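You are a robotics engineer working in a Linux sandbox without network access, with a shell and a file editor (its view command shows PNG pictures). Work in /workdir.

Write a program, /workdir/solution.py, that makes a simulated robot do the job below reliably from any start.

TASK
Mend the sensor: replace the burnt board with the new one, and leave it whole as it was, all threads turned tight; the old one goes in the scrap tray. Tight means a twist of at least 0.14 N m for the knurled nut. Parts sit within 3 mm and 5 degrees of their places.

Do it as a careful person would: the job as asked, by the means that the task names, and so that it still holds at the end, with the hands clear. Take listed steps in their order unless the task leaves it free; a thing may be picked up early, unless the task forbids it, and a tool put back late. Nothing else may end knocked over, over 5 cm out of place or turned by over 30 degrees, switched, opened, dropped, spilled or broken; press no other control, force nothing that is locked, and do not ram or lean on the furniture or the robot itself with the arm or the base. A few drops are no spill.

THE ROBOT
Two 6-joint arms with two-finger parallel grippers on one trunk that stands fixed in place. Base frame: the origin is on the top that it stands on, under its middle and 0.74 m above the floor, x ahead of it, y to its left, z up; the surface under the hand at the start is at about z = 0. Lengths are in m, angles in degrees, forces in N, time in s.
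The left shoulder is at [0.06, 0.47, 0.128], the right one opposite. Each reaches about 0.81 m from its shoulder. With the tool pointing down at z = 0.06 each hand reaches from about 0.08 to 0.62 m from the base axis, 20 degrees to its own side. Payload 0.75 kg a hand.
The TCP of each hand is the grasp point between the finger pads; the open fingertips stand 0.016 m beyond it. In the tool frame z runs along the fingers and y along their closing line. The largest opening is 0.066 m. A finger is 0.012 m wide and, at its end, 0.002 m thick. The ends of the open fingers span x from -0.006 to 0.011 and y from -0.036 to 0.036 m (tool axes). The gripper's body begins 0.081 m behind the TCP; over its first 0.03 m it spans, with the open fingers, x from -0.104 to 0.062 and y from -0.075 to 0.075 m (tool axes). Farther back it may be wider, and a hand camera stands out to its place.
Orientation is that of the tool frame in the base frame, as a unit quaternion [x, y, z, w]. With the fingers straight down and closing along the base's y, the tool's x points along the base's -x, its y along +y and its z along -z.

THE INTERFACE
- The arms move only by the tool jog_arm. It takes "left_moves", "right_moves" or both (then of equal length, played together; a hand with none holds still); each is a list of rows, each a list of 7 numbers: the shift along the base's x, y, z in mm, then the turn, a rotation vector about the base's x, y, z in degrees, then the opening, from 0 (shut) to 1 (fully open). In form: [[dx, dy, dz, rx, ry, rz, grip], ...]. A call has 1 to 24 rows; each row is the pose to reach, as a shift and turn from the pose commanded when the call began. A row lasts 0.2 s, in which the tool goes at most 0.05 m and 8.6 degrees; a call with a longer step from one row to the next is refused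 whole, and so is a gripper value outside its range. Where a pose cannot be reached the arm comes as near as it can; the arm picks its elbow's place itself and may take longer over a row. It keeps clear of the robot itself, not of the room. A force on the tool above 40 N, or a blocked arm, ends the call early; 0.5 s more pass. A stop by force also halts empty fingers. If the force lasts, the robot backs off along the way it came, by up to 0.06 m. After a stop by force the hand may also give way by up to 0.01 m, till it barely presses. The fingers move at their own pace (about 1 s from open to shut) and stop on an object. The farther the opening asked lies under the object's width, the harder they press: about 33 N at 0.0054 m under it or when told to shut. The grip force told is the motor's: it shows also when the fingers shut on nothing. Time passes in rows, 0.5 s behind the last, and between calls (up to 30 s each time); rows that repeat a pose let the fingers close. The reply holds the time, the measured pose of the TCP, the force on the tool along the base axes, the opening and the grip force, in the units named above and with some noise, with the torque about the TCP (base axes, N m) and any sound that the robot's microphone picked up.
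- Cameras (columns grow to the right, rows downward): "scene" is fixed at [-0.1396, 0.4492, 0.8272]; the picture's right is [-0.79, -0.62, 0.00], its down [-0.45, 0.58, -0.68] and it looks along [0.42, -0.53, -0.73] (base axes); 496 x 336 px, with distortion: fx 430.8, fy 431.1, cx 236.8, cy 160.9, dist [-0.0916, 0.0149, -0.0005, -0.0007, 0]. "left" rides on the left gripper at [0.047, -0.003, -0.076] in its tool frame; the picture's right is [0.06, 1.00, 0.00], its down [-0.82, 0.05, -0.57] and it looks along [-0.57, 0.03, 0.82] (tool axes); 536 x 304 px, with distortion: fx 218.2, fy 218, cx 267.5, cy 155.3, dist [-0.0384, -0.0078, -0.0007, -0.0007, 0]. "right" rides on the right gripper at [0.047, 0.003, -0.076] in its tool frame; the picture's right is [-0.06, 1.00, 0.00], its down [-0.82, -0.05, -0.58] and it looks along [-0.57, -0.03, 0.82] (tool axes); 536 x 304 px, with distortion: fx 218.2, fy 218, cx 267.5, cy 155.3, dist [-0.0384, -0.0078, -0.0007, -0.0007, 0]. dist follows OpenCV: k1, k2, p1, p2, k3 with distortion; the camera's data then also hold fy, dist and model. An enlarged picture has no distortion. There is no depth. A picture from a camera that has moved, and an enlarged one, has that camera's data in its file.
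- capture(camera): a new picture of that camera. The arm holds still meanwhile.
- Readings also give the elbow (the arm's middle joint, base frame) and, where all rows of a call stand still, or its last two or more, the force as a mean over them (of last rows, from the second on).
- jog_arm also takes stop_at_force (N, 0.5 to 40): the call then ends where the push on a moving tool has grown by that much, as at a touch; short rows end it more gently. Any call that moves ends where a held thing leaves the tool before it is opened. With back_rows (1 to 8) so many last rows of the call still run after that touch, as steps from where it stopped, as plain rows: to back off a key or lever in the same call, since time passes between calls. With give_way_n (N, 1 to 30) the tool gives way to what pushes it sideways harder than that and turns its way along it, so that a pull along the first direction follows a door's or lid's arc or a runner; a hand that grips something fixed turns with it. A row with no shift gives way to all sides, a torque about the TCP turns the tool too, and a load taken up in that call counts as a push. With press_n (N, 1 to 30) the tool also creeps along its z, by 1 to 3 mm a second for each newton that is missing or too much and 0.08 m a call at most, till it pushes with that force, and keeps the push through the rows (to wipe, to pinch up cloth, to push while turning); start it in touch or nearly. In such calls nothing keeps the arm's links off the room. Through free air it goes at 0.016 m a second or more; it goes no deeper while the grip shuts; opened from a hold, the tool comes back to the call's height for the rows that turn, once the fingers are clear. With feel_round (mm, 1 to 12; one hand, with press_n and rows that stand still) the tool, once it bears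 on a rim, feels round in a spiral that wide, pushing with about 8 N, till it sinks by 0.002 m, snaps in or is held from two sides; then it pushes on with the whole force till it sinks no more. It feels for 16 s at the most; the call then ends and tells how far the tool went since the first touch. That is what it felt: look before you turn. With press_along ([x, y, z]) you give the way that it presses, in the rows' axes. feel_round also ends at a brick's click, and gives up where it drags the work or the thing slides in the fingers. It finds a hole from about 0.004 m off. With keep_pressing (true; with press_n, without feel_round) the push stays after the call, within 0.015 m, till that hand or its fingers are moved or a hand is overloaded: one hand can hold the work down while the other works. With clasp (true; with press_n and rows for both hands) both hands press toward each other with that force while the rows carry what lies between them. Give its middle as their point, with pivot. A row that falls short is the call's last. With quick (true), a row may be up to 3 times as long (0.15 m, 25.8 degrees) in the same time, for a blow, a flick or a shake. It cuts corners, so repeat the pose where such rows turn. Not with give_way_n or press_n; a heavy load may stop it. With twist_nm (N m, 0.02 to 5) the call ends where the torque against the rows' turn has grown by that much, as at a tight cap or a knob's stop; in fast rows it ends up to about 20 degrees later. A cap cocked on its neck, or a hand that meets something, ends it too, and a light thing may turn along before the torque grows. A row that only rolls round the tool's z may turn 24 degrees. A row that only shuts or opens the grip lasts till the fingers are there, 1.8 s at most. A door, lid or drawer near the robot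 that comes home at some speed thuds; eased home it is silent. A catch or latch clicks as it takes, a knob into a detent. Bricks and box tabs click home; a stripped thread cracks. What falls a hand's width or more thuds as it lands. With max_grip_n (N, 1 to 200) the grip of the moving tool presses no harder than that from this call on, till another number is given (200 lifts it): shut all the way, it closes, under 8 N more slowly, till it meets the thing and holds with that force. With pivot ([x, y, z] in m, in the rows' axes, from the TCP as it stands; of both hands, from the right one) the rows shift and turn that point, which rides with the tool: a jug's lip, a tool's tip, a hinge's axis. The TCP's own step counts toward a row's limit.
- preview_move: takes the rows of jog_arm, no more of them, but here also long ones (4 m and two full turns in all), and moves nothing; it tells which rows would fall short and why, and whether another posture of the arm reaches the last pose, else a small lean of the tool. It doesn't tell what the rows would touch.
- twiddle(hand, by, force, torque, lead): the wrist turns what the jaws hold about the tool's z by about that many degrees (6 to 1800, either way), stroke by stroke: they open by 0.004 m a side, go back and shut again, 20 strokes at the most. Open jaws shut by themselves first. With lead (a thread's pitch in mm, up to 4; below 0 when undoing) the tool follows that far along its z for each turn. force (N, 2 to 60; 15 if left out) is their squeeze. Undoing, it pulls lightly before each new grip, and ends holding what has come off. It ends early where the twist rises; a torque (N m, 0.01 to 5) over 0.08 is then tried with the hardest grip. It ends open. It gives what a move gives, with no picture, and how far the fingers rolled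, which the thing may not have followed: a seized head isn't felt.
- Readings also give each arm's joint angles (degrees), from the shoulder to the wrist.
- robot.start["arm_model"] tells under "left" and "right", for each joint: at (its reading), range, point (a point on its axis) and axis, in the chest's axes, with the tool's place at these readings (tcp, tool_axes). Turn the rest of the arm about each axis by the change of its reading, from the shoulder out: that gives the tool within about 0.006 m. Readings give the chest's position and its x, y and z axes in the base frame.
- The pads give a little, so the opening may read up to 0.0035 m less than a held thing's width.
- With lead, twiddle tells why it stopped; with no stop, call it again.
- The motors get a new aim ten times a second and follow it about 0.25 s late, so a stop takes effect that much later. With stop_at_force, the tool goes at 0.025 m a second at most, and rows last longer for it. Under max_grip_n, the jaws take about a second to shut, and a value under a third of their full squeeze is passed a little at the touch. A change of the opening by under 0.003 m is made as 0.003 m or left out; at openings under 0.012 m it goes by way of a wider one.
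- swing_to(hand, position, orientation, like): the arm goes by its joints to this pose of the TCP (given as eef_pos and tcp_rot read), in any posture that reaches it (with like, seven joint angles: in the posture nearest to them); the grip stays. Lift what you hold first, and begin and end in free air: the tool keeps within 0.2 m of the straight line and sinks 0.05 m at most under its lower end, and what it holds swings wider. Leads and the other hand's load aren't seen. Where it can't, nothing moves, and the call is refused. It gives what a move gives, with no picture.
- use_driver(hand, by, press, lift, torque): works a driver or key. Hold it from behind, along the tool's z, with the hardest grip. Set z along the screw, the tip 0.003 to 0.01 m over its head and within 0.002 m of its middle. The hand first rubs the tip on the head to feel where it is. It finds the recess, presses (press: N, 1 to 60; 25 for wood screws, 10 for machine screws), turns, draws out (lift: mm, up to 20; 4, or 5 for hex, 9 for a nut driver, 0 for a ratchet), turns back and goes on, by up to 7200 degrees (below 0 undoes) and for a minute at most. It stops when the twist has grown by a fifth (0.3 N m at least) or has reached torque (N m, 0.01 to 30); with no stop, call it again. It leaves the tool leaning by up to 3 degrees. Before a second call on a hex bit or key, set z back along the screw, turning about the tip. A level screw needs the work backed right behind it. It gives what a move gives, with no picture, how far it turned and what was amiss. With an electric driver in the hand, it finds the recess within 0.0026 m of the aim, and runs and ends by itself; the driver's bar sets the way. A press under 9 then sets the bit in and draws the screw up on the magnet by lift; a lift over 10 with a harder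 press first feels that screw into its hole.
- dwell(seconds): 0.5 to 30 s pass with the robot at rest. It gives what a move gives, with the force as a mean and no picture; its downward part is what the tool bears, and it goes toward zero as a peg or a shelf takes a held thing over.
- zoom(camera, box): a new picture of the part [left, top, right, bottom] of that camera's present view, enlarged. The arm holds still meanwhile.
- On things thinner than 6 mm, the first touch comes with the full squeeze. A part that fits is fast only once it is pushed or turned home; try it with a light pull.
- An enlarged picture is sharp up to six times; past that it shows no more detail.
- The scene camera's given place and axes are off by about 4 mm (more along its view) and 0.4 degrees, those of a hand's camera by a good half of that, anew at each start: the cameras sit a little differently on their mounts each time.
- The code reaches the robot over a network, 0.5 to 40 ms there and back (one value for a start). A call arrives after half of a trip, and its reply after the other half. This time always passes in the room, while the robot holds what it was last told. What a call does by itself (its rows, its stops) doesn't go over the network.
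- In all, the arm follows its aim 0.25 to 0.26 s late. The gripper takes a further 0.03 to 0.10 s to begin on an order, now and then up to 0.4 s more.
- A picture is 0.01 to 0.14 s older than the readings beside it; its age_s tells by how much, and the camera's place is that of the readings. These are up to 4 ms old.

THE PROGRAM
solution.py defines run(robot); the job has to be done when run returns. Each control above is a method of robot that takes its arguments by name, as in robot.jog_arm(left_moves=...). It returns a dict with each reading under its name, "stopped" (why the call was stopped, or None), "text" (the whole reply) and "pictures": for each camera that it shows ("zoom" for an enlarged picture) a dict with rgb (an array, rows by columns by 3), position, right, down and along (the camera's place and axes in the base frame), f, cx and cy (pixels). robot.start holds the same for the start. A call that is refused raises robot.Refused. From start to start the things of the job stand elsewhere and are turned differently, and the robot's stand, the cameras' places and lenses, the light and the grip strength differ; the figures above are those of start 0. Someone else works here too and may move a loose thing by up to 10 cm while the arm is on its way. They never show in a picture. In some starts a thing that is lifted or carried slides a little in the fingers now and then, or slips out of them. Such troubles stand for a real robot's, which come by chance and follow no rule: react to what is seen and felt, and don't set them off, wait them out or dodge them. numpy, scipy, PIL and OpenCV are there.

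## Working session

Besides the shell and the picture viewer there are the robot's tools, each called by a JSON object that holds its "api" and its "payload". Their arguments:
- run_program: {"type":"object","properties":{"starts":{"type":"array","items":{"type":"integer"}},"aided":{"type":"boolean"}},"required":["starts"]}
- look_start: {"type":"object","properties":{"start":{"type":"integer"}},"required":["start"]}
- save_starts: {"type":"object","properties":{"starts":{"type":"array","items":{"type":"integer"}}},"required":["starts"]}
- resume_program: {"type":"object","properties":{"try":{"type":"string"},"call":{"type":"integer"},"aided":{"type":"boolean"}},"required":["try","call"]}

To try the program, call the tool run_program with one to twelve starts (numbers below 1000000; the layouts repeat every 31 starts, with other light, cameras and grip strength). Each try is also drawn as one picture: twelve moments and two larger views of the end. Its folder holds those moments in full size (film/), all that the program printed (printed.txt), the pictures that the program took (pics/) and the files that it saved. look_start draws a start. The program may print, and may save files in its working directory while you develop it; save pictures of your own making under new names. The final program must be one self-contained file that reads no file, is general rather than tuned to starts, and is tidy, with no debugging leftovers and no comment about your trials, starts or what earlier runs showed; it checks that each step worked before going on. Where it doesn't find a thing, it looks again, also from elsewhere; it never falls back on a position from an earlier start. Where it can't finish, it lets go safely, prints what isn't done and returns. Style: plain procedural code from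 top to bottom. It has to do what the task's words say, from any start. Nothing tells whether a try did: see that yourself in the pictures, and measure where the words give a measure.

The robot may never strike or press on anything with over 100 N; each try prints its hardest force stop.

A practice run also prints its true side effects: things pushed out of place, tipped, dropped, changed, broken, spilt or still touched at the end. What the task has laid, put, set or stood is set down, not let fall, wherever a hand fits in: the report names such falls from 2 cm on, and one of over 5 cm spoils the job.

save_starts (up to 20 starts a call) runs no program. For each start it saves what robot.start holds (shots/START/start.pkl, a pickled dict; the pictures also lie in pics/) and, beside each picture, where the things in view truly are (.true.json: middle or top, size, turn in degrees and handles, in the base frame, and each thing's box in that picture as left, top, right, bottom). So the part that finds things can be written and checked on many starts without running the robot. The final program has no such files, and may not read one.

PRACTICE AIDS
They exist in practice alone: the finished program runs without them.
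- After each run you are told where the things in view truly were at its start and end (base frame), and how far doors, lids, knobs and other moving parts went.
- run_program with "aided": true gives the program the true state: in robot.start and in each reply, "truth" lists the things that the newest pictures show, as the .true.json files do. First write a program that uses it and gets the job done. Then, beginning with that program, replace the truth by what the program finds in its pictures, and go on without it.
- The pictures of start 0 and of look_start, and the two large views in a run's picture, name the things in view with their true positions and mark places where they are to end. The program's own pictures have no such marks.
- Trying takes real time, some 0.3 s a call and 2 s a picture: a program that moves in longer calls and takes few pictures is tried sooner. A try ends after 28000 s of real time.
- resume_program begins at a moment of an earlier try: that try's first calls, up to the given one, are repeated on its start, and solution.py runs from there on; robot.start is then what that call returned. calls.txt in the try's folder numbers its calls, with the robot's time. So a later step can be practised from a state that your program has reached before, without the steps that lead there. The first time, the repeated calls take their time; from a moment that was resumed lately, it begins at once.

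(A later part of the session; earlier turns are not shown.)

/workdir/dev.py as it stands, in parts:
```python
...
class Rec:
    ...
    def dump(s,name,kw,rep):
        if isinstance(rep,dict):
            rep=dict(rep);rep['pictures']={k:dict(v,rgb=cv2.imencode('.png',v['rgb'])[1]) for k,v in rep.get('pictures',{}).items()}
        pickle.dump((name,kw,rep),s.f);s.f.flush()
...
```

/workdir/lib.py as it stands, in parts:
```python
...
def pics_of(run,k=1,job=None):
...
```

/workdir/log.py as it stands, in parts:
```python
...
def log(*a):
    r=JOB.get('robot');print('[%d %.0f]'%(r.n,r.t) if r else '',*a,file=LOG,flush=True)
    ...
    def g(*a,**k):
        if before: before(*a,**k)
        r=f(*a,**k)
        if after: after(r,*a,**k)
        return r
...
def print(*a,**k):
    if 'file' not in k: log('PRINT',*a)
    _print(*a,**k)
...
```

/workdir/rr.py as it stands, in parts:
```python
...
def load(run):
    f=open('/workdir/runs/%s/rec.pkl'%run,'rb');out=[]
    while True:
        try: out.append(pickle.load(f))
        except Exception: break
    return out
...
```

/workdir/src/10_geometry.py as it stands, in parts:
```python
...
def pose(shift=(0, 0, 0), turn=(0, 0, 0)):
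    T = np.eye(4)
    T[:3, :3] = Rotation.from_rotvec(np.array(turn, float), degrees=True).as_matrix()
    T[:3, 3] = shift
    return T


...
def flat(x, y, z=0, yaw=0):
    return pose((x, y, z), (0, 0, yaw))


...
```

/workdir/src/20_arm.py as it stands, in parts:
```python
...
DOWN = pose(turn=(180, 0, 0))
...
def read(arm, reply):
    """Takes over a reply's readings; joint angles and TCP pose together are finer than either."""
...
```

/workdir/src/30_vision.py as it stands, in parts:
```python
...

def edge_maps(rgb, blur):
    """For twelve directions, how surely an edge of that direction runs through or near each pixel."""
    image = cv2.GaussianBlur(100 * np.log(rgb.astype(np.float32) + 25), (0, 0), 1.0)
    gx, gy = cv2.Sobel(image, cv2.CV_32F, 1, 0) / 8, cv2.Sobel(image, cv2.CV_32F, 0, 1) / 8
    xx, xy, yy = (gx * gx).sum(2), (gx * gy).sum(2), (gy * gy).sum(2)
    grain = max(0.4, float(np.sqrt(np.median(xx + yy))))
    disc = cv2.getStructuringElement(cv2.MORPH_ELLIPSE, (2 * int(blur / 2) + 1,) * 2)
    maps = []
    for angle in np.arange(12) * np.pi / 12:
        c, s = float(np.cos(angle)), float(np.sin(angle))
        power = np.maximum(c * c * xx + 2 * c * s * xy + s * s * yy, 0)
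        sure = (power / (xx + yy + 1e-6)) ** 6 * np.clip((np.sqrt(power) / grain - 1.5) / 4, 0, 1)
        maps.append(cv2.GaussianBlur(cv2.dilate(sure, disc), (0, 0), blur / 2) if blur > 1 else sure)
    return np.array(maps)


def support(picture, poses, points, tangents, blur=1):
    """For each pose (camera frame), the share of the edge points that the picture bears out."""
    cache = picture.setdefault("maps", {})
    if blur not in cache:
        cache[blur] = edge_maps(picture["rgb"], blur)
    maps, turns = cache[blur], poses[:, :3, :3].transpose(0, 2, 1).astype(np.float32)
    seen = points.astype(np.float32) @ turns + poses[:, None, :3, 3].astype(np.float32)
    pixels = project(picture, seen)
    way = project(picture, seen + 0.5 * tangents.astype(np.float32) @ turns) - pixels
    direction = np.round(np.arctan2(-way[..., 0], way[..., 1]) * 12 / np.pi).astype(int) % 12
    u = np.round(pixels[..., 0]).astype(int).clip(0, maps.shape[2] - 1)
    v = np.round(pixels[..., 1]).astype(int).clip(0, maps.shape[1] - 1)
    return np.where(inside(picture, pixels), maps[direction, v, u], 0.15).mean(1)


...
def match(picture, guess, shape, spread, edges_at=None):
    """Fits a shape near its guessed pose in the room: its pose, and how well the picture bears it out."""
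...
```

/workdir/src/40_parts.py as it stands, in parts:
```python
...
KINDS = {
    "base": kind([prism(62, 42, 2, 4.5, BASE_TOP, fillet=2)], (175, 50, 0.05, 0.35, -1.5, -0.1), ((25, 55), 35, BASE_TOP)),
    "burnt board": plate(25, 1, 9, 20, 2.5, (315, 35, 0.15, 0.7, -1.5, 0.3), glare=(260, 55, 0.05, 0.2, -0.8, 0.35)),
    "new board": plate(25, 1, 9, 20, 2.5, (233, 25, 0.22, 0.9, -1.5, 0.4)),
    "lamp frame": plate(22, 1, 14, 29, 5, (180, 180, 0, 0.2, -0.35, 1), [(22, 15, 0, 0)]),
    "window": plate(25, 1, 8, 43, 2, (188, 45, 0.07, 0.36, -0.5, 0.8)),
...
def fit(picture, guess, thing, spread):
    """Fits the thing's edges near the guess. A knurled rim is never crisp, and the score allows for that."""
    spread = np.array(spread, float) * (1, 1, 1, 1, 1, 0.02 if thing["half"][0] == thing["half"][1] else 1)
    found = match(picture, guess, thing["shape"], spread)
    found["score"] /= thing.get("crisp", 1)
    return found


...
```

```bash
cd /workdir && cat > t24.py <<'E'
from lib import *
import re,sys
# collect window pictures: table views, held views, on-sensor doubt views
out=[]
for d in sorted(glob.glob('runs/03[567]_*')):
    run=d.split('/')[1];L=open(d+'/log.txt').read().split('\n');want=[];step=''
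    for i,l in enumerate(L):
        if 'STEP' in l: step=l
        m=re.match(r'\[(\d+) \d+\]  located \w+ window \(([-\d. ]+)\)',l)
        if m and ' rec ' in L[i-1]: want.append(('table',int(m[1]),flat(*map(float,m[2].split())),float(L[i-1].split()[3])))
        m=re.match(r'\[(\d+) \d+\]   grasp \w+ \(([-\d. ]+)\)',l)
        if m and 'window' in step: v=list(map(float,m[2].split()));want.append(('held',int(m[1]),inv(DOWN)@pose(v[:3],v[3:]),float(L[i-1].split()[3])))
    if not want: continue
    job,pics=pics_of(run,max(int(f.split('job')[1].split('_')[0]) for f in glob.glob(d+'/job*')))
    for kind_ in('table','held'):
        w=[x for x in want if x[0]==kind_]
        if not w: continue
        _,k,P,s=min(w,key=lambda x:x[3]);p=pics[k];p.pop('truth')
        out.append((run,kind_,k,p,P if kind_=='table' else p['tool']@P,s))
pickle.dump(out,open('tmp/win.pkl','wb'))
E
time python3 t24.py; cat > t25.py <<'E'
from lib import *
import lib
D=pickle.load(open('tmp/win.pkl','rb'))
def grain(rgb,s=1.0):
    image = cv2.GaussianBlur(100 * np.log(rgb.astype(np.float32) + 25), (0, 0), s)
    gx, gy = cv2.Sobel(image, cv2.CV_32F, 1, 0) / 8, cv2.Sobel(image, cv2.CV_32F, 0, 1) / 8
    return np.sqrt(np.median((gx*gx+gy*gy).sum(2)))
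src=open('src/30_vision.py').read();a=src.index('def edge_maps');b=src.index('def support');em=src[a:b]
for run,kd,k,p,P,s in sorted(D,key=lambda d:d[5])[:22]:
    row=[]
    for sg in (1.0,1.5,2.0):
        exec(em.replace('(0, 0), 1.0)','(0, 0), %s)'%sg),lib.__dict__);p.pop('maps',None)
        f=fit(p,P,KINDS['window'],(1.5,1,1.5,1,1.5,1.5));g=fit(p,P@flat(9,12,0,8),KINDS['window'],(1.5,1,1.5,1,1.5,1.5))
        row.append('%.2f/%.2f g%.2f'%(f['score'],g['score'],grain(p['rgb'],sg)))
    print(run,kd,k,s,*row,sep='  ')
E
python3 t25.py
```

```text
037_start332  held  673  0.47  0.48/0.19 g2.08  0.53/0.32 g1.50  0.58/0.27 g1.21
036_start19  held  320  0.52  0.52/0.14 g1.56  0.51/0.15 g1.13  0.46/0.14 g0.92
037_start332  table  499  0.55  0.55/0.04 g1.39  0.68/0.03 g0.90  0.74/0.03 g0.65
036_start24  held  344  0.57  0.57/0.14 g1.63  0.58/0.16 g1.24  0.54/0.15 g1.06
035_start9  table  319  0.59  0.59/0.02 g1.02  0.60/0.04 g0.78  0.56/0.05 g0.68
036_start1  held  567  0.62  0.62/0.17 g1.27  0.64/0.11 g0.96  0.60/0.17 g0.83
037_start310  table  324  0.62  0.62/0.03 g1.05  0.69/0.04 g0.73  0.70/0.05 g0.58
036_start19  table  327  0.64  0.63/0.03 g1.06  0.73/0.03 g0.73  0.78/0.04 g0.57
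037_start310  held  317  0.64  0.64/0.08 g1.43  0.67/0.12 g1.01  0.66/0.09 g0.81
036_start24  table  351  0.65  0.65/0.08 g1.16  0.73/0.09 g0.84  0.75/0.10 g0.69
037_start319  table  335  0.65  0.65/0.03 g0.96  0.73/0.07 g0.66  0.77/0.13 g0.52
037_start319  held  517  0.65  0.65/0.20 g1.29  0.70/0.25 g0.96  0.68/0.23 g0.80
036_start1  table  373  0.68  0.68/0.02 g0.80  0.75/0.03 g0.53  0.79/0.10 g0.40
036_start18  held  365  0.71  0.71/0.19 g1.37  0.73/0.26 g0.99  0.72/0.19 g0.79
036_start21  held  598  0.71  0.72/0.14 g1.02  0.66/0.17 g0.83  0.62/0.13 g0.76
036_start7  held  575  0.72  0.72/0.27 g1.08  0.71/0.27 g0.85  0.67/0.18 g0.75
035_start14  held  509  0.73  0.73/0.19 g1.21  0.66/0.32 g1.05  0.56/0.30 g1.08
035_start15  table  333  0.74  0.74/0.01 g0.71  0.77/0.02 g0.49  0.78/0.04 g0.39
035_start6  table  323  0.75  0.75/0.10 g0.68  0.79/0.11 g0.45  0.83/0.13 g0.35
035_start7  table  381  0.75  0.75/0.03 g0.79  0.77/0.04 g0.54  0.77/0.04 g0.41
036_start15  table  557  0.75  0.75/0.04 g0.77  0.80/0.06 g0.53  0.83/0.07 g0.42
036_start18  table  372  0.75  0.75/0.07 g0.92  0.78/0.11 g0.63  0.77/0.11 g0.50
real	0m35.122s
user	0m34.213s
sys	0m0.914s
```

```bash
cd /workdir && ls && wc -l src/*.py && cat mk.sh mkx.sh && cat src/10_geometry.py src/20_arm.py
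```

```text
__pycache__
a1.py
a10.py
a11.py
a12.py
a13.py
a14.py
a15.py
a2.py
a3.py
a4.py
a5.py
a6.py
a7.py
a8.py
a9.py
dev.py
e1.py
e2.py
e3.py
e4.py
e5.py
e6.py
e7.py
e8.py
e9.py
exp1.py
exp2.py
exp3.py
exp4.py
exp5.py
exp6.py
explib.py
kin.py
lib.py
log.py
m.png
mk.sh
mkx.sh
mont.py
old
pics
replay.py
rr.py
runs
shots
solution.py
src
start0
t1.py
t10.py
t11.py
t12.py
t13.py
t14.py
t15.py
t16.py
t17.py
t18.py
t19.py
t2.py
t20.py
t21.py
t22.py
t23.py
t24.py
t25.py
t3.py
t4.py
t5.py
t6.py
t7.py
t8.py
t9.py
tmp
tr.pkl
v1.py
v10.py
v11.py
v12.py
v13.py
v14.py
v2.py
v3.py
v4.py
v5.py
v6.py
v7.py
v8.py
v9.py
vis0.py
vis1.py
   84 src/10_geometry.py
  232 src/20_arm.py
  304 src/30_vision.py
  179 src/40_parts.py
  380 src/50_moves.py
  411 src/60_job.py
    8 src/90_run.py
 1598 total
#!/bin/bash
# usage: mk.sh [RESUME] [ONLY]
cd /workdir; (cat src/*.py dev.py; echo "RESUME=${1:-None};ONLY=${2:-None}"; cat log.py) > solution.py; python3 -m py_compile solution.py && echo ok
#!/bin/bash
cd /workdir; (cat src/*.py dev.py; echo "RESUME=${2:-None};ONLY=None"; cat log.py $1) > solution.py; python3 -m py_compile solution.py && echo ok
"""Mends the gel touch sensor with two soft arms and their hand cameras.

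The two knurled nuts and the four cover parts come off the studs and are laid on bare table. The burnt board
goes into the scrap tray, the new board and the cover go back on, and the nuts are turned tight.

Things are found by fitting their edges to pictures, and each arm learns the errors of its own readings from
such fits. Poses are 4 x 4 matrices in the base frame; lengths are in mm and angles in degrees.
"""
import cv2
import numpy as np
from numpy.linalg import inv, norm
from scipy import ndimage
from scipy.optimize import least_squares
from scipy.spatial.transform import Rotation


class Trouble(Exception):
    """A step that could not be brought about."""


class Slip(Trouble):
    """The held thing has left the fingers."""


# ---------------------------------------------------------------- poses

def pose(shift=(0, 0, 0), turn=(0, 0, 0)):
    T = np.eye(4)
    T[:3, :3] = Rotation.from_rotvec(np.array(turn, float), degrees=True).as_matrix()
    T[:3, 3] = shift
    return T


def frame(axes, metres):
    """The pose with these three axes and this origin."""
    u, _, v = np.linalg.svd(np.array(axes, float).T)
    T = pose(np.array(metres) * 1000)
    T[:3, :3] = u @ v
    return T


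def flat(x, y, z=0, yaw=0):
    return pose((x, y, z), (0, 0, yaw))


def turn_of(T):
    return Rotation.from_matrix(T[:3, :3]).as_rotvec(degrees=True)


def yaw_of(T):
    return np.degrees(np.arctan2(T[1, 0], T[0, 0]))


def tilt_of(T):
    return np.degrees(np.arccos(np.clip(T[2, 2], -1, 1)))


def levelled(T, z=None):
    return flat(T[0, 3], T[1, 3], T[2, 3] if z is None else z, yaw_of(T))


def raised(T, dz):
    return pose((0, 0, dz)) @ T


def gap(A, B):
    """Shift and turn that lead from pose A to pose B, in the common axes."""
    return np.r_[B[:3, 3] - A[:3, 3], turn_of(B @ inv(A))]


def apply(T, points):
    return np.asarray(points, float) @ T[:3, :3].T + T[:3, 3]


def wrap(angle, period=360):
    return (angle + period / 2) % period - period / 2


def box_distance(x, y, a, b, r=0):
    """Signed distance from a rectangle with half sides a and b and corner radius r."""
    u, v = abs(x) - a + r, abs(y) - b + r
    return np.hypot(np.maximum(u, 0), np.maximum(v, 0)) + np.minimum(np.maximum(u, v), 0) - r


# ---------------------------------------------------------------- the arms

JOINTS = [0, 1, 3, 4, 5, 6]
SHOULDER = np.array([0, 1, 0, 0, 0, 0])
MARGINS = np.array([3, 3, 22, 3, 4, 3])  # kept from the ends of the joints' ranges
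FRICTION = np.array([0.11, 0.65, 0.41, 0.16, 0.18, 0.17])  # how far a moving joint trails its order
YIELD = 0.0126  # degrees by which shoulder and elbow give, for each newton and each mm a degree of lever
OPENING = 66.0
TIP = 16.0  # from the TCP to the fingertips
DOWN = pose(turn=(180, 0, 0))


def new_arm(robot, side):
    start = robot.start
    model = start["arm_model"][side]
    chest = frame(start["chest axes"], start["chest position"])
    axes = np.array(model["axis"])[JOINTS] @ chest[:3, :3].T
    arm = dict(robot=robot, side=side, at=np.array(model["at"])[JOINTS],
               limits=np.array(model["range"])[JOINTS], axes=axes / norm(axes, axis=1)[:, None],
               points=apply(chest, np.array(model["point"])[JOINTS] * 1000),
               home=chest @ frame(model["tool_axes"], model["tcp"]), lens=start["pictures"][side],
               table=np.median(start["pictures"][side]["rgb"], (0, 1)), offset=np.zeros(6), opening=OPENING,
               views=[], held=None, resting=False, aligned=False, surveys=0)
    read(arm, start)
    T = forward(arm, arm["q"])[0]
    arm["mount"] = inv(T) @ given_camera(arm["lens"])
    arm["order"] = solve(arm, flat(*T[:3, 3], 90 * round(yaw_of(T) / 90)) @ DOWN, arm["q"])
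    arm["sag"] = arm["mean sag"] = arm["order"] - arm["q"]
    return arm


def forward(arm, q):
    """Tool pose and Jacobian at joint angles q."""
    T, points, axes = np.eye(4), [], []
    for point, axis, angle in zip(arm["points"], arm["axes"], np.radians(q - arm["at"])):
        points.append(T[:3, :3] @ point + T[:3, 3])
        axes.append(T[:3, :3] @ axis)
        step = np.eye(4)
        step[:3, :3] = cv2.Rodrigues(axis * angle)[0]
        step[:3, 3] = point - step[:3, :3] @ point
        T = T @ step
    T = T @ arm["home"]
    return T, np.vstack([np.radians(np.cross(axes, T[:3, 3] - np.array(points))).T, np.array(axes).T])


def solve(arm, goal, q):
    for _ in range(25):
        T, J = forward(arm, q)
        miss = gap(T, goal)
        if norm(miss) < 0.005:
            return q
        step = np.linalg.solve(J.T @ J + 1e-4 * np.eye(6), J.T @ miss)
        q = q + step * min(1, 15 / abs(step).max())
    return None


def joints_for(arm, goal):
    """The joint readings at which the tool truly has this pose; None if it is out of reach."""
    q = arm["at"].copy()
    out = goal[:2, 3] - arm["points"][0, :2]
    was = arm["home"][:2, 3] - arm["points"][0, :2]
    swing = wrap(np.degrees(np.arctan2(out[1], out[0]) - np.arctan2(was[1], was[0])))
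    q[0] += swing * np.sign(arm["axes"][0, 2])
    q[5] += wrap(yaw_of(goal) - yaw_of(arm["home"]) - swing) * np.sign(arm["axes"][5, 2])
    q = solve(arm, goal, q)
    if q is None:
        return None
    q = q - arm["offset"]
    q[5] = wrap(q[5])
    return q if np.all((q > arm["limits"][:, 0] + MARGINS) & (q < arm["limits"][:, 1] - MARGINS)) else None


def read(arm, reply):
    """Takes over a reply's readings; joint angles and TCP pose together are finer than either."""
    side = arm["side"]
    q = np.array(reply[side + "_joint angles"])[JOINTS]
    T, J = forward(arm, q)
    told = frame(Rotation.from_quat(reply[side + "_tcp_rot"]).as_matrix().T, reply[side + "_eef_pos"])
    arm["q"] = q + np.linalg.solve(J.T @ J + 4 * np.eye(6), J.T @ gap(T, told))
    arm["width"] = reply[side + "_grip_width"] * 1000
    arm["force"] = np.array(reply[side + "_wrist_force"])
    arm["reply"] = reply


def tool(arm):
    return forward(arm, arm["q"] + arm["offset"])[0]


def camera(arm):
    return tool(arm) @ arm["mount"]


def slack(arm):
    """How far the order to each joint leads it; within FRICTION, the joint stays where it is."""
    return arm["order"] - arm["sag"] - arm["q"]


def play(arm, orders, opening=None, **options):
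    """Gives the joints these orders in turn, as rows of jog_arm. Returns why it was stopped, if so."""
    opening = arm["opening"] = arm["opening"] if opening is None else opening
    path, last = [], arm["order"]
    for order in orders:
        change = gap(forward(arm, last)[0], forward(arm, order)[0])
        rolling = not np.any((order - last)[:5])
        count = int(abs(order - last)[5] / 23.5 if rolling else max(norm(change[:3]) / 45, norm(change[3:]) / 8)) + 1
        path += [last + (order - last) * (k + 1) / count for k in range(count)]
        last = order
    for first in range(0, len(path), 24):
        begin = forward(arm, arm["order"])[0]
        rows = [[*gap(begin, forward(arm, order)[0]).tolist(), opening / OPENING] for order in path[first:first + 24]]
        read(arm, arm["robot"].jog_arm(**{arm["side"] + "_moves": rows}, **options))
        stopped, held = arm["reply"]["stopped"], arm["held"]
        arm["order"] = path[first + len(rows) - 1]
        if stopped or "out of reach" in arm["reply"]["text"]:
            stopped = stopped or ("out of reach" if abs(slack(arm)).max() > 5 else None)
            arm["order"] = arm["q"] + arm["mean sag"]
        if held and arm["width"] < held["width"] - 5:
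            arm["held"] = None
            raise Slip("the %s slipped from the fingers" % held["name"])
        if stopped:
            return stopped
    return None


def learn_sag(arm, before):
    """After a move through free air, each joint that moved trails its order by its friction."""
    moved = arm["q"] - before
    lead = np.where(abs(moved) > 0.4, np.sign(moved) * FRICTION, np.clip(slack(arm), -1.5 * FRICTION, 1.5 * FRICTION))
    arm["sag"] = np.where((np.arange(6) < 3) | (abs(moved) > 1) | (abs(slack(arm)) > 0.5),
                          arm["order"] - arm["q"] - lead, arm["sag"])
    arm["mean sag"] = 0.9 * arm["mean sag"] + 0.1 * arm["sag"]


def go(arm, goal, step=35.0, opening=None, free=True, **options):
    """Takes the tool along a straight line to the goal, by so many mm a row, leading each joint by its friction."""
    begin, end = arm["q"], joints_for(arm, goal)
    if end is None:
        raise Trouble("a place is out of the %s arm's reach" % arm["side"])
    origin = tool(arm)
    way = goal[:3, 3] - origin[:3, 3]
    swing = max(norm(turn_of(goal @ inv(origin))), abs(end - begin)[5] - abs(end - begin)[0])
    count = int(1.15 * max(norm(way) / step, swing / min(6.5, step / 3))) + 1
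    path = [begin]
    for share in np.arange(1, count + 1) / count:
        share -= 0.15 * np.sin(2 * np.pi * share) / (2 * np.pi)
        q = begin + share * (end - begin) + arm["offset"]
        T = forward(arm, q)[0]
        T[:3, 3] = origin[:3, 3] + share * way
        straight = solve(arm, T, q)
        path.append((q if straight is None else straight) - arm["offset"])
    lead, orders = np.clip(slack(arm), -FRICTION, FRICTION), []
    for k in range(count):
        lead = np.where(abs(path[k + 1] - path[k]) > 0.03 / count, np.sign(path[k + 1] - path[k]) * FRICTION, lead)
        orders += [q + arm["sag"] + lead for q in (path[k:k + 2] if k == 0 and step < 20 else path[k + 1:k + 2])]
    stopped = play(arm, orders, opening, **options)
    if free and not stopped:
        learn_sag(arm, path[max(0, count - 3)] if count > 3 else begin)
    return stopped


def settle(arm, goal, within=0.5, height=1.0, lean=0.8, tries=12):
    """Creeps to the goal, leaving the finest part to the wrist. Tells whether it got there."""
    scale = np.array([within, within, height, lean, lean, within])
    for attempt in range(tries + 1):
        T, J = forward(arm, arm["q"] + arm["offset"])
        miss = gap(T, goal) / scale
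        there = max(norm(miss[:2]), abs(miss[2]), norm(miss[3:5]), abs(miss[5])) < 1
        if there or attempt == tries:
            return there
        J = J / scale[:, None]
        used = np.ones(6, bool)
        for _ in range(2):
            move = np.linalg.solve((J * used).T @ (J * used) + np.diag([8, 8, 8, 1, 1, 1]), (J * used).T @ miss)
            used = abs(move) > 0.05
        way, before = np.where(abs(move) > 0.03, np.sign(move), 0), arm["q"]
        if play(arm, [arm["order"] + move + way * np.maximum(0.8 * FRICTION - way * slack(arm), 0)]):
            return False
        learn_sag(arm, before)


def swung_up(arm, goal, height):
    """The pose at this height over the goal from which the shoulder alone brings the tool there."""
    q = solve(arm, goal, arm["q"] + arm["offset"])
    if q is None:
        raise Trouble("a place is out of the %s arm's reach" % arm["side"])
    return forward(arm, q + SHOULDER * height / forward(arm, q)[1][2, 1])[0]


def swing_down(arm, level):
    """Lowers the tool by the shoulder alone: its way then doesn't depend on when the other joints break loose."""
    sink = -forward(arm, arm["q"])[1][2, 1]
    begin = arm["order"] + SHOULDER * (np.sign(sink) * FRICTION - slack(arm))
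    for _ in range(2):
        depth = tool(arm)[2, 3] - level
        if depth > 2:
            play(arm, [begin + SHOULDER * share * depth / sink for share in np.linspace(0, 1, 5)])
            begin = arm["order"]


def relax(arm):
    """Takes the strain off the joints, so that they don't creep."""
    play(arm, [arm["q"] + arm["sag"]])


def bear_down(arm, force):
    """Has shoulder and elbow press the tool down with about this force beyond their friction."""
    lever = -forward(arm, arm["q"])[1][2] * (0, 1, 1, 0, 0, 0)
    play(arm, [arm["q"] + arm["sag"] + np.sign(lever) * FRICTION + YIELD * force * lever])


def set_fingers(arm, opening, **options):
    play(arm, [arm["order"]] * 2, opening, **options)


def wrist(arm, q=None):
    """The wrist's roll; above zero is anticlockwise seen from above."""
    return (arm["q"] if q is None else q)[5] * np.sign(arm["axes"][5, 2])


def with_wrist(arm, goal, angle):
    """The goal, turned about the tool's axis so that the wrist has this roll."""
    reachable = [(turn, q) for turn in (0, 90) for q in [joints_for(arm, goal @ flat(0, 0, 0, turn))] if q is not None]
    if not reachable:
        raise Trouble("a place is out of the %s arm's reach" % arm["side"])
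    return goal @ flat(0, 0, 0, reachable[0][0] + wrist(arm, reachable[0][1]) - angle)


def roll(arm, angle, opening, step=23.0, **options):
    """Sets the fingers, then rolls the wrist alone by this angle."""
    count = int(abs(angle) / step) + 1
    change = np.array([0, 0, 0, 0, 0, angle * np.sign(arm["axes"][5, 2])])
    return play(arm, [arm["order"] + change * k / count for k in range(count + 1)], opening, **options)
```

```bash
cd /workdir && cat src/30_vision.py
```

```text
# ---------------------------------------------------------------- pictures

def given_camera(picture):
    return frame([picture["right"], picture["down"], picture["along"]], picture["position"])


def project(picture, points):
    """Pixels of points given in the camera's frame."""
    depth = np.maximum(points[..., 2], 1e-3)
    x, y = np.clip(points[..., 0] / depth, -1.6, 1.6), np.clip(points[..., 1] / depth, -1.2, 1.2)
    if picture.get("dist") is not None:
        k1, k2, p1, p2, k3 = picture["dist"]
        r = np.minimum(x * x + y * y, 2.8)
        s = 1 + r * (k1 + r * (k2 + r * k3))
        x, y = x * s + 2 * p1 * x * y + p2 * (r + 2 * x * x), y * s + p1 * (r + 2 * y * y) + 2 * p2 * x * y
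    return np.stack([picture["cx"] + picture["f"] * x, picture["cy"] + picture.get("fy", picture["f"]) * y], -1)


def inside(picture, pixels, margin=0):
    rows, columns = picture["rgb"].shape[:2]
    u, v = pixels[..., 0], pixels[..., 1]
    return (u >= margin) & (u <= columns - 1 - margin) & (v >= margin) & (v <= rows - 1 - margin)


def sample(image, pixels):
    pixels = pixels.astype(np.float32)
    return cv2.remap(image, pixels[..., 0], pixels[..., 1], cv2.INTER_LINEAR, borderMode=cv2.BORDER_REPLICATE)


def take(arm, points=None):
    """A picture by the hand's camera, enlarged about these points of the room if there are any."""
    robot, side = arm["robot"], arm["side"]
    if points is None:
        picture = dict(robot.capture(camera=side)["pictures"][side])
    else:
        whole = arm["lens"]
        rows, columns = whole["rgb"].shape[:2]
        pixels = project(whole, apply(inv(camera(arm)), points))
        low, high = pixels.min(0) - 8, pixels.max(0) + 8
        half = np.clip(max((high - low) / (columns, rows)), 1 / 6, 1) * np.array([columns, rows]) / 2
        middle = np.clip((low + high) / 2, half, (columns, rows) - half)
        box = [int(round(value)) for value in (*(middle - half), *(middle + half))]
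        picture = dict(robot.zoom(camera=side, box=box)["pictures"]["zoom"])
    picture.update(pose=camera(arm), q=arm["q"], mount=arm["mount"], width=arm["width"], held=arm["held"],
                   table=arm["table"])
    return picture


def behind_hand(picture, points):
    """Which points (camera frame) are hidden by the fingers or by what they hold."""
    if "mount" not in picture:
        return np.zeros(points.shape[:-1], bool)
    eye, points = picture["mount"][:3, 3], apply(picture["mount"], points)
    hidden = np.zeros(points.shape[:-1], bool)
    for back in np.r_[0:12:1.5, 12:62:3]:
        share = (TIP - back - eye[2]) / np.maximum(points[..., 2] - eye[2], 1e-3)
        x, y = (eye[k] + share * (points[..., k] - eye[k]) for k in (0, 1))
        out = abs(y) - picture["width"] / 2
        hidden |= ((share < 1) & (x < 9.8 + 0.21 * back) & (x > -2.8 - 0.13 * back) & (out > -0.7)
                   & (out < (2.5 + 0.47 * back if back < 32 else 80)))
    return hidden


def outline(a, b, r, step):
    """Points and outward normals round a rounded rectangle."""
    points, normals = [], []
    for k, corner in enumerate(((1, 1), (-1, 1), (-1, -1), (1, -1))):
        out = np.round([np.cos(k * np.pi / 2), np.sin(k * np.pi / 2)])
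        across, along = (a, b - r) if k % 2 == 0 else (b, a - r)
        count = int(2 * along / step)
        for i in range(count):
            points.append(out * across + np.array([-out[1], out[0]]) * along * ((2 * i + 1) / count - 1))
            normals.append(out)
        count = int(round(r * np.pi / 2 / step))
        for i in range(count):
            angle = (k + (i + 0.5) / count) * np.pi / 2
            normals.append(np.array([np.cos(angle), np.sin(angle)]))
            points.append(np.multiply(corner, (a - r, b - r)) + r * normals[-1])
    return np.array(points), np.array(normals)


def prism(a, b, r, low, high, x=0.0, holes=(), fillet=0.0, rims=(1, 0), solid=True):
    """An upright rounded block with holes (a, b, r, x); rims names its top (1) and bottom (0) edges."""
    loops = [(a - fillet, b - fillet, max(r - fillet, 0), 0, 1)] + [(*hole, -1) for hole in holes]
    points, normals, tops = [np.zeros((0, 3))], [np.zeros((0, 3))], [np.zeros(0, bool)]
    for la, lb, lr, lx, sign in loops:
        p, n = outline(la, lb, lr, min(1.6, la / 3.5))
        for top in rims:
            points.append(np.c_[p + (x + lx, 0), np.full(len(p), high - fillet if top else low + fillet)])
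            normals.append(np.c_[sign * n, np.zeros(len(p))])
            tops.append(np.full(len(p), bool(top)))
    return dict(a=a, b=b, r=r, low=low, high=high, x=x, holes=holes, fillet=fillet, solid=solid,
                upright=a == b == r and len(rims) > 0,
                points=np.vstack(points), normals=np.vstack(normals), tops=np.concatenate(tops))


def lifted(shape, dz, dx=0.0):
    return [dict(s, low=s["low"] + dz, high=s["high"] + dz, x=s["x"] + dx, points=s["points"] + (dx, 0, dz))
            for s in shape]


def behind(shape, points, eye):
    """Which points are hidden from the eye by the shape."""
    hidden, ray = np.zeros(len(points), bool), eye - points
    rise = np.where(abs(ray[:, 2]) < 1e-6, 1e-6, ray[:, 2])
    for s in (s for s in shape if s["solid"]):
        skin = 0.1 + 0.4 * s["fillet"]
        enter = np.clip((s["low"] + skin - points[:, 2]) / rise, 0, 1)
        leave = np.clip((s["high"] - skin - points[:, 2]) / rise, 0, 1)
        share = enter[:, None] + (leave - enter)[:, None] * np.linspace(0, 1, max(3, int(s["high"] - s["low"]) // 2))
        x, y = points[:, :1] + share * ray[:, :1] - s["x"], points[:, 1:2] + share * ray[:, 1:2]
        within = box_distance(x, y, s["a"], s["b"], s["r"]) < -skin
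        for a, b, r, hx in s["holes"]:
            within &= box_distance(x - hx, y, a, b, r) > skin
        hidden |= within.any(1) & (leave != enter)
    return hidden


def edges(picture, T, shape):
    """Points and tangents of the edges that the picture shows of a shape at T (camera frame)."""
    eye = inv(T)[:3, 3]
    points, tangents = [], []
    for s in shape:
        p, n = s["points"], s["normals"]
        along = np.cross((0, 0, 1.0), n)
        facing = ((eye - p) * n).sum(1) > 0
        if s["fillet"]:
            out = np.cross(along, eye - p)
            p = p + s["fillet"] * out / norm(out, axis=1)[:, None] * np.sign((out * n).sum(1))[:, None]
        keep = facing != s["tops"] if s["fillet"] else facing | s["tops"]
        points.append(p[keep])
        tangents.append(along[keep])
        away = eye[:2] - (s["x"], 0)
        if s["upright"] and norm(away) > 3 * s["r"]:
            z = np.arange(s["low"] + 1, s["high"] - 0.5, 1.6)
            for angle in np.arctan2(away[1], away[0]) + np.array([1, -1]) * np.arccos(s["r"] / norm(away)):
                points.append(np.c_[np.tile((s["x"] + s["r"] * np.cos(angle), s["r"] * np.sin(angle)), (len(z), 1)), z])
                tangents.append(np.tile((0, 0, 1.0), (len(z), 1)))
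    points, tangents = np.vstack(points), np.vstack(tangents)
    seen = apply(T, points)
    keep = inside(picture, project(picture, seen), 3) & ~behind(shape, points, eye) & ~behind_hand(picture, seen)
    held = picture.get("held")
    if held and not picture.get("of_held"):
        to_held = inv(held["grasp"]) @ picture["mount"]
        keep &= ~behind(held["cover"], apply(to_held, seen), to_held[:3, 3])
    return points[keep], tangents[keep]


def edge_maps(rgb, blur):
    """For twelve directions, how surely an edge of that direction runs through or near each pixel."""
    image = cv2.GaussianBlur(100 * np.log(rgb.astype(np.float32) + 25), (0, 0), 1.0)
    gx, gy = cv2.Sobel(image, cv2.CV_32F, 1, 0) / 8, cv2.Sobel(image, cv2.CV_32F, 0, 1) / 8
    xx, xy, yy = (gx * gx).sum(2), (gx * gy).sum(2), (gy * gy).sum(2)
    grain = max(0.4, float(np.sqrt(np.median(xx + yy))))
    disc = cv2.getStructuringElement(cv2.MORPH_ELLIPSE, (2 * int(blur / 2) + 1,) * 2)
    maps = []
    for angle in np.arange(12) * np.pi / 12:
        c, s = float(np.cos(angle)), float(np.sin(angle))
        power = np.maximum(c * c * xx + 2 * c * s * xy + s * s * yy, 0)
        sure = (power / (xx + yy + 1e-6)) ** 6 * np.clip((np.sqrt(power) / grain - 1.5) / 4, 0, 1)
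        maps.append(cv2.GaussianBlur(cv2.dilate(sure, disc), (0, 0), blur / 2) if blur > 1 else sure)
    return np.array(maps)


def support(picture, poses, points, tangents, blur=1):
    """For each pose (camera frame), the share of the edge points that the picture bears out."""
    cache = picture.setdefault("maps", {})
    if blur not in cache:
        cache[blur] = edge_maps(picture["rgb"], blur)
    maps, turns = cache[blur], poses[:, :3, :3].transpose(0, 2, 1).astype(np.float32)
    seen = points.astype(np.float32) @ turns + poses[:, None, :3, 3].astype(np.float32)
    pixels = project(picture, seen)
    way = project(picture, seen + 0.5 * tangents.astype(np.float32) @ turns) - pixels
    direction = np.round(np.arctan2(-way[..., 0], way[..., 1]) * 12 / np.pi).astype(int) % 12
    u = np.round(pixels[..., 0]).astype(int).clip(0, maps.shape[2] - 1)
    v = np.round(pixels[..., 1]).astype(int).clip(0, maps.shape[1] - 1)
    return np.where(inside(picture, pixels), maps[direction, v, u], 0.15).mean(1)


def varied(T, changes, middle):
    """T with each of the changes (shift, turn) made in its own axes, about the point middle."""
    steps = np.tile(np.eye(4), (len(changes), 1, 1))
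    steps[:, :3, :3] = Rotation.from_rotvec(changes[:, 3:], degrees=True).as_matrix()
    steps[:, :3, 3] = changes[:, :3] + middle - steps[:, :3, :3] @ middle
    return T @ steps


def search(picture, T, edges_at, spread, middle, count=900):
    """The best of many poses round T, sought from coarse to fine."""
    random = np.random.default_rng(0)
    changes = random.normal(size=(count, 6)) * spread
    changes[0] = 0
    reach = picture["f"] * (max(spread[:3]) + 0.5 * max(spread[3:])) / norm(apply(T, middle))
    best = T
    for blur in [b for b in (10, 6, 4) if b < 0.9 * reach] + [2, 1]:
        points, tangents = edges_at(best)
        if len(points) < 12:
            break
        thin = slice(None, None, max(1, len(points) // 160))
        for _ in range(2):
            scores = support(picture, varied(T, changes, middle), points[thin], tangents[thin], blur)
            elite = changes[np.argsort(-scores)[:count // 30]]
            best = varied(T, elite[:1], middle)[0]
            scatter = 0.3 * np.cov(elite.T) + np.diag((0.03 * spread) ** 2)
            changes = elite[random.integers(len(elite), size=count)]
            changes = changes + random.multivariate_normal(np.zeros(6), scatter, count)
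            changes[0] = elite[0]
    return best


def refine(picture, T, edges_at, expected, spread, middle):
    """Moves T till its edges lie on the picture's. Also returns the information that they give."""
    image, steps = picture["rgb"].astype(np.float32), np.arange(-4.5, 4.6, 0.5)
    information = np.zeros((6, 6))
    for _ in range(2):
        points, tangents = edges_at(T)
        if len(points) < 12:
            break
        pixels = project(picture, apply(T, points))
        way = project(picture, apply(T, points + 0.1 * tangents)) - pixels
        way /= norm(way, axis=1)[:, None] + 1e-9
        across = np.c_[way[:, 1], -way[:, 0]]
        line = pixels[:, None] + steps[None, :, None] * across[:, None]
        profile = sum(sample(image, line + k * way[:, None]) for k in (-1.5, -0.5, 0.5, 1.5)) / 4
        slope = 2 * norm(ndimage.gaussian_filter1d(profile, 1.3, axis=1, order=1), axis=2)
        left, peak, right = slope[:, 2:-4], slope[:, 3:-3], slope[:, 4:-2]
        place = steps[3:-3] + 0.25 * np.clip((left - right) / np.minimum(left - 2 * peak + right, -1e-6), -1, 1)
        worth = (((peak >= left) & (peak > right)) * np.clip((peak - 2.5) / 12, 0, 1)
                 * np.sqrt(peak / (peak.max(1, keepdims=True) + 1e-6)))
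        for width in (1.5, 1.1, 0.8, 0.6, 0.6):
            tried = varied(T, np.vstack([np.zeros(6), 0.01 * np.eye(6)]), middle)
            shifts = np.array([((project(picture, apply(U, points)) - pixels) * across).sum(1) for U in tried])
            J, misses = (shifts[1:] - shifts[0]).T / 0.01, place - shifts[0][:, None]
            weights = worth / (1 + (misses / width) ** 2) ** 2
            pick = np.arange(len(points)), weights.argmax(1)
            information = J.T @ (J * weights[pick][:, None])
            pull = gap(pose(middle), inv(T) @ expected @ pose(middle)) / spread ** 2
            change = np.linalg.solve(information + np.diag(spread ** -2.0), J.T @ (weights[pick] * misses[pick]) + pull)
            T = varied(T, change[None], middle)[0]
    return T, information


def match(picture, guess, shape, spread, edges_at=None):
    """Fits a shape near its guessed pose in the room: its pose, and how well the picture bears it out."""
    edges_at = edges_at or (lambda T: edges(picture, T, shape))
    middle = np.array([0, 0, max(s["high"] for s in shape) * 0.8 if shape else 0])
    expected, spread = inv(picture["pose"]) @ guess, np.array(spread, float)
    T, information = refine(picture, search(picture, expected, edges_at, spread, middle), edges_at,
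                            expected, spread, middle)
    points, tangents = edges_at(T)
    score = support(picture, T[None], points, tangents)[0] if len(points) >= 12 else 0.0
    return dict(pose=picture["pose"] @ T, score=float(score), seen=T, information=information, middle=middle,
                points=len(points))


# ---------------------------------------------------------------- the arm's own errors

def finger_edges(width):
    """The outline of both fingertips as the hand's camera sees it, in the tool's frame."""
    points, tangents = [], []
    for sign in (1, -1):
        for begin, end in (((8.0, 0, TIP), (-1.0, 0, TIP)), ((-1.6, 0, TIP - 1), (-3.8, 0, TIP - 18)),
                           ((8.8, 1.7, TIP - 1.5), (12.2, 9.3, TIP - 18))):
            begin, end = (np.multiply(np.add(p, (0, width / 2, 0)), (1, sign, 1)) for p in (begin, end))
            points.append(np.linspace(begin, end, 20))
            tangents.append(np.tile((end - begin) / norm(end - begin), (20, 1)))
    return np.vstack(points), np.vstack(tangents)


def find_mount(arm):
    """Corrects the camera's place on the hand by where it sees the open fingertips."""
    tips = [(x, y, z) for x in (-10, 10) for y in (-45, 45) for z in (TIP, -5)]
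    picture = take(arm, apply(tool(arm), tips))
    found = match(picture, tool(arm), [], (2.5, 2.5, 2.5, 0.1, 0.1, 0.1), lambda T: finger_edges(arm["width"]))
    if found["score"] > 0.6:
        arm["mount"] = inv(found["seen"])
    return found["score"] > 0.6


def calibrate(arm, picture, found):
    """Adds a view of the thing, which stands level on the table, and fits the joints' offsets to all views."""
    doubt = inv(found["information"] + 1e-4 * np.eye(6)) + np.diag(np.array([0.25, 0.25, 0.4, 0.15, 0.15, 0.1]) ** 2)
    views = arm["views"]
    views.append(dict(q=picture["q"], seen=found["seen"] @ pose(found["middle"]), weight=np.linalg.cholesky(inv(doubt)).T))

    def places(x):
        mount = arm["mount"] @ pose(turn=x[6:9])
        return [forward(arm, view["q"] + x[:6])[0] @ mount @ view["seen"] for view in views]

    def misfit(x):
        terms = [x[:6] / 3.0, x[6:9] / 0.15,
                 (forward(arm, views[0]["q"] + x[:6])[0] - forward(arm, views[0]["q"])[0])[:3, 3] / 6.0]
        for view, place in zip(views, places(x)):
            terms.append(view["weight"] @ gap(np.eye(4), inv(place) @ flat(x[9], x[10], found["middle"][2], x[11])))
        return np.concatenate(terms)

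    begin = np.r_[arm["offset"], np.zeros(3)]
    latest = places(begin)[-1]
    best = least_squares(misfit, np.r_[begin, latest[:2, 3], yaw_of(latest)], loss="soft_l1", f_scale=1.5, max_nfev=25,
                         x_scale="jac", ftol=1e-4)
    arm["offset"] = best.x[:6]
    return forward(arm, picture["q"] + arm["offset"])[0] @ arm["mount"] @ found["seen"]
```

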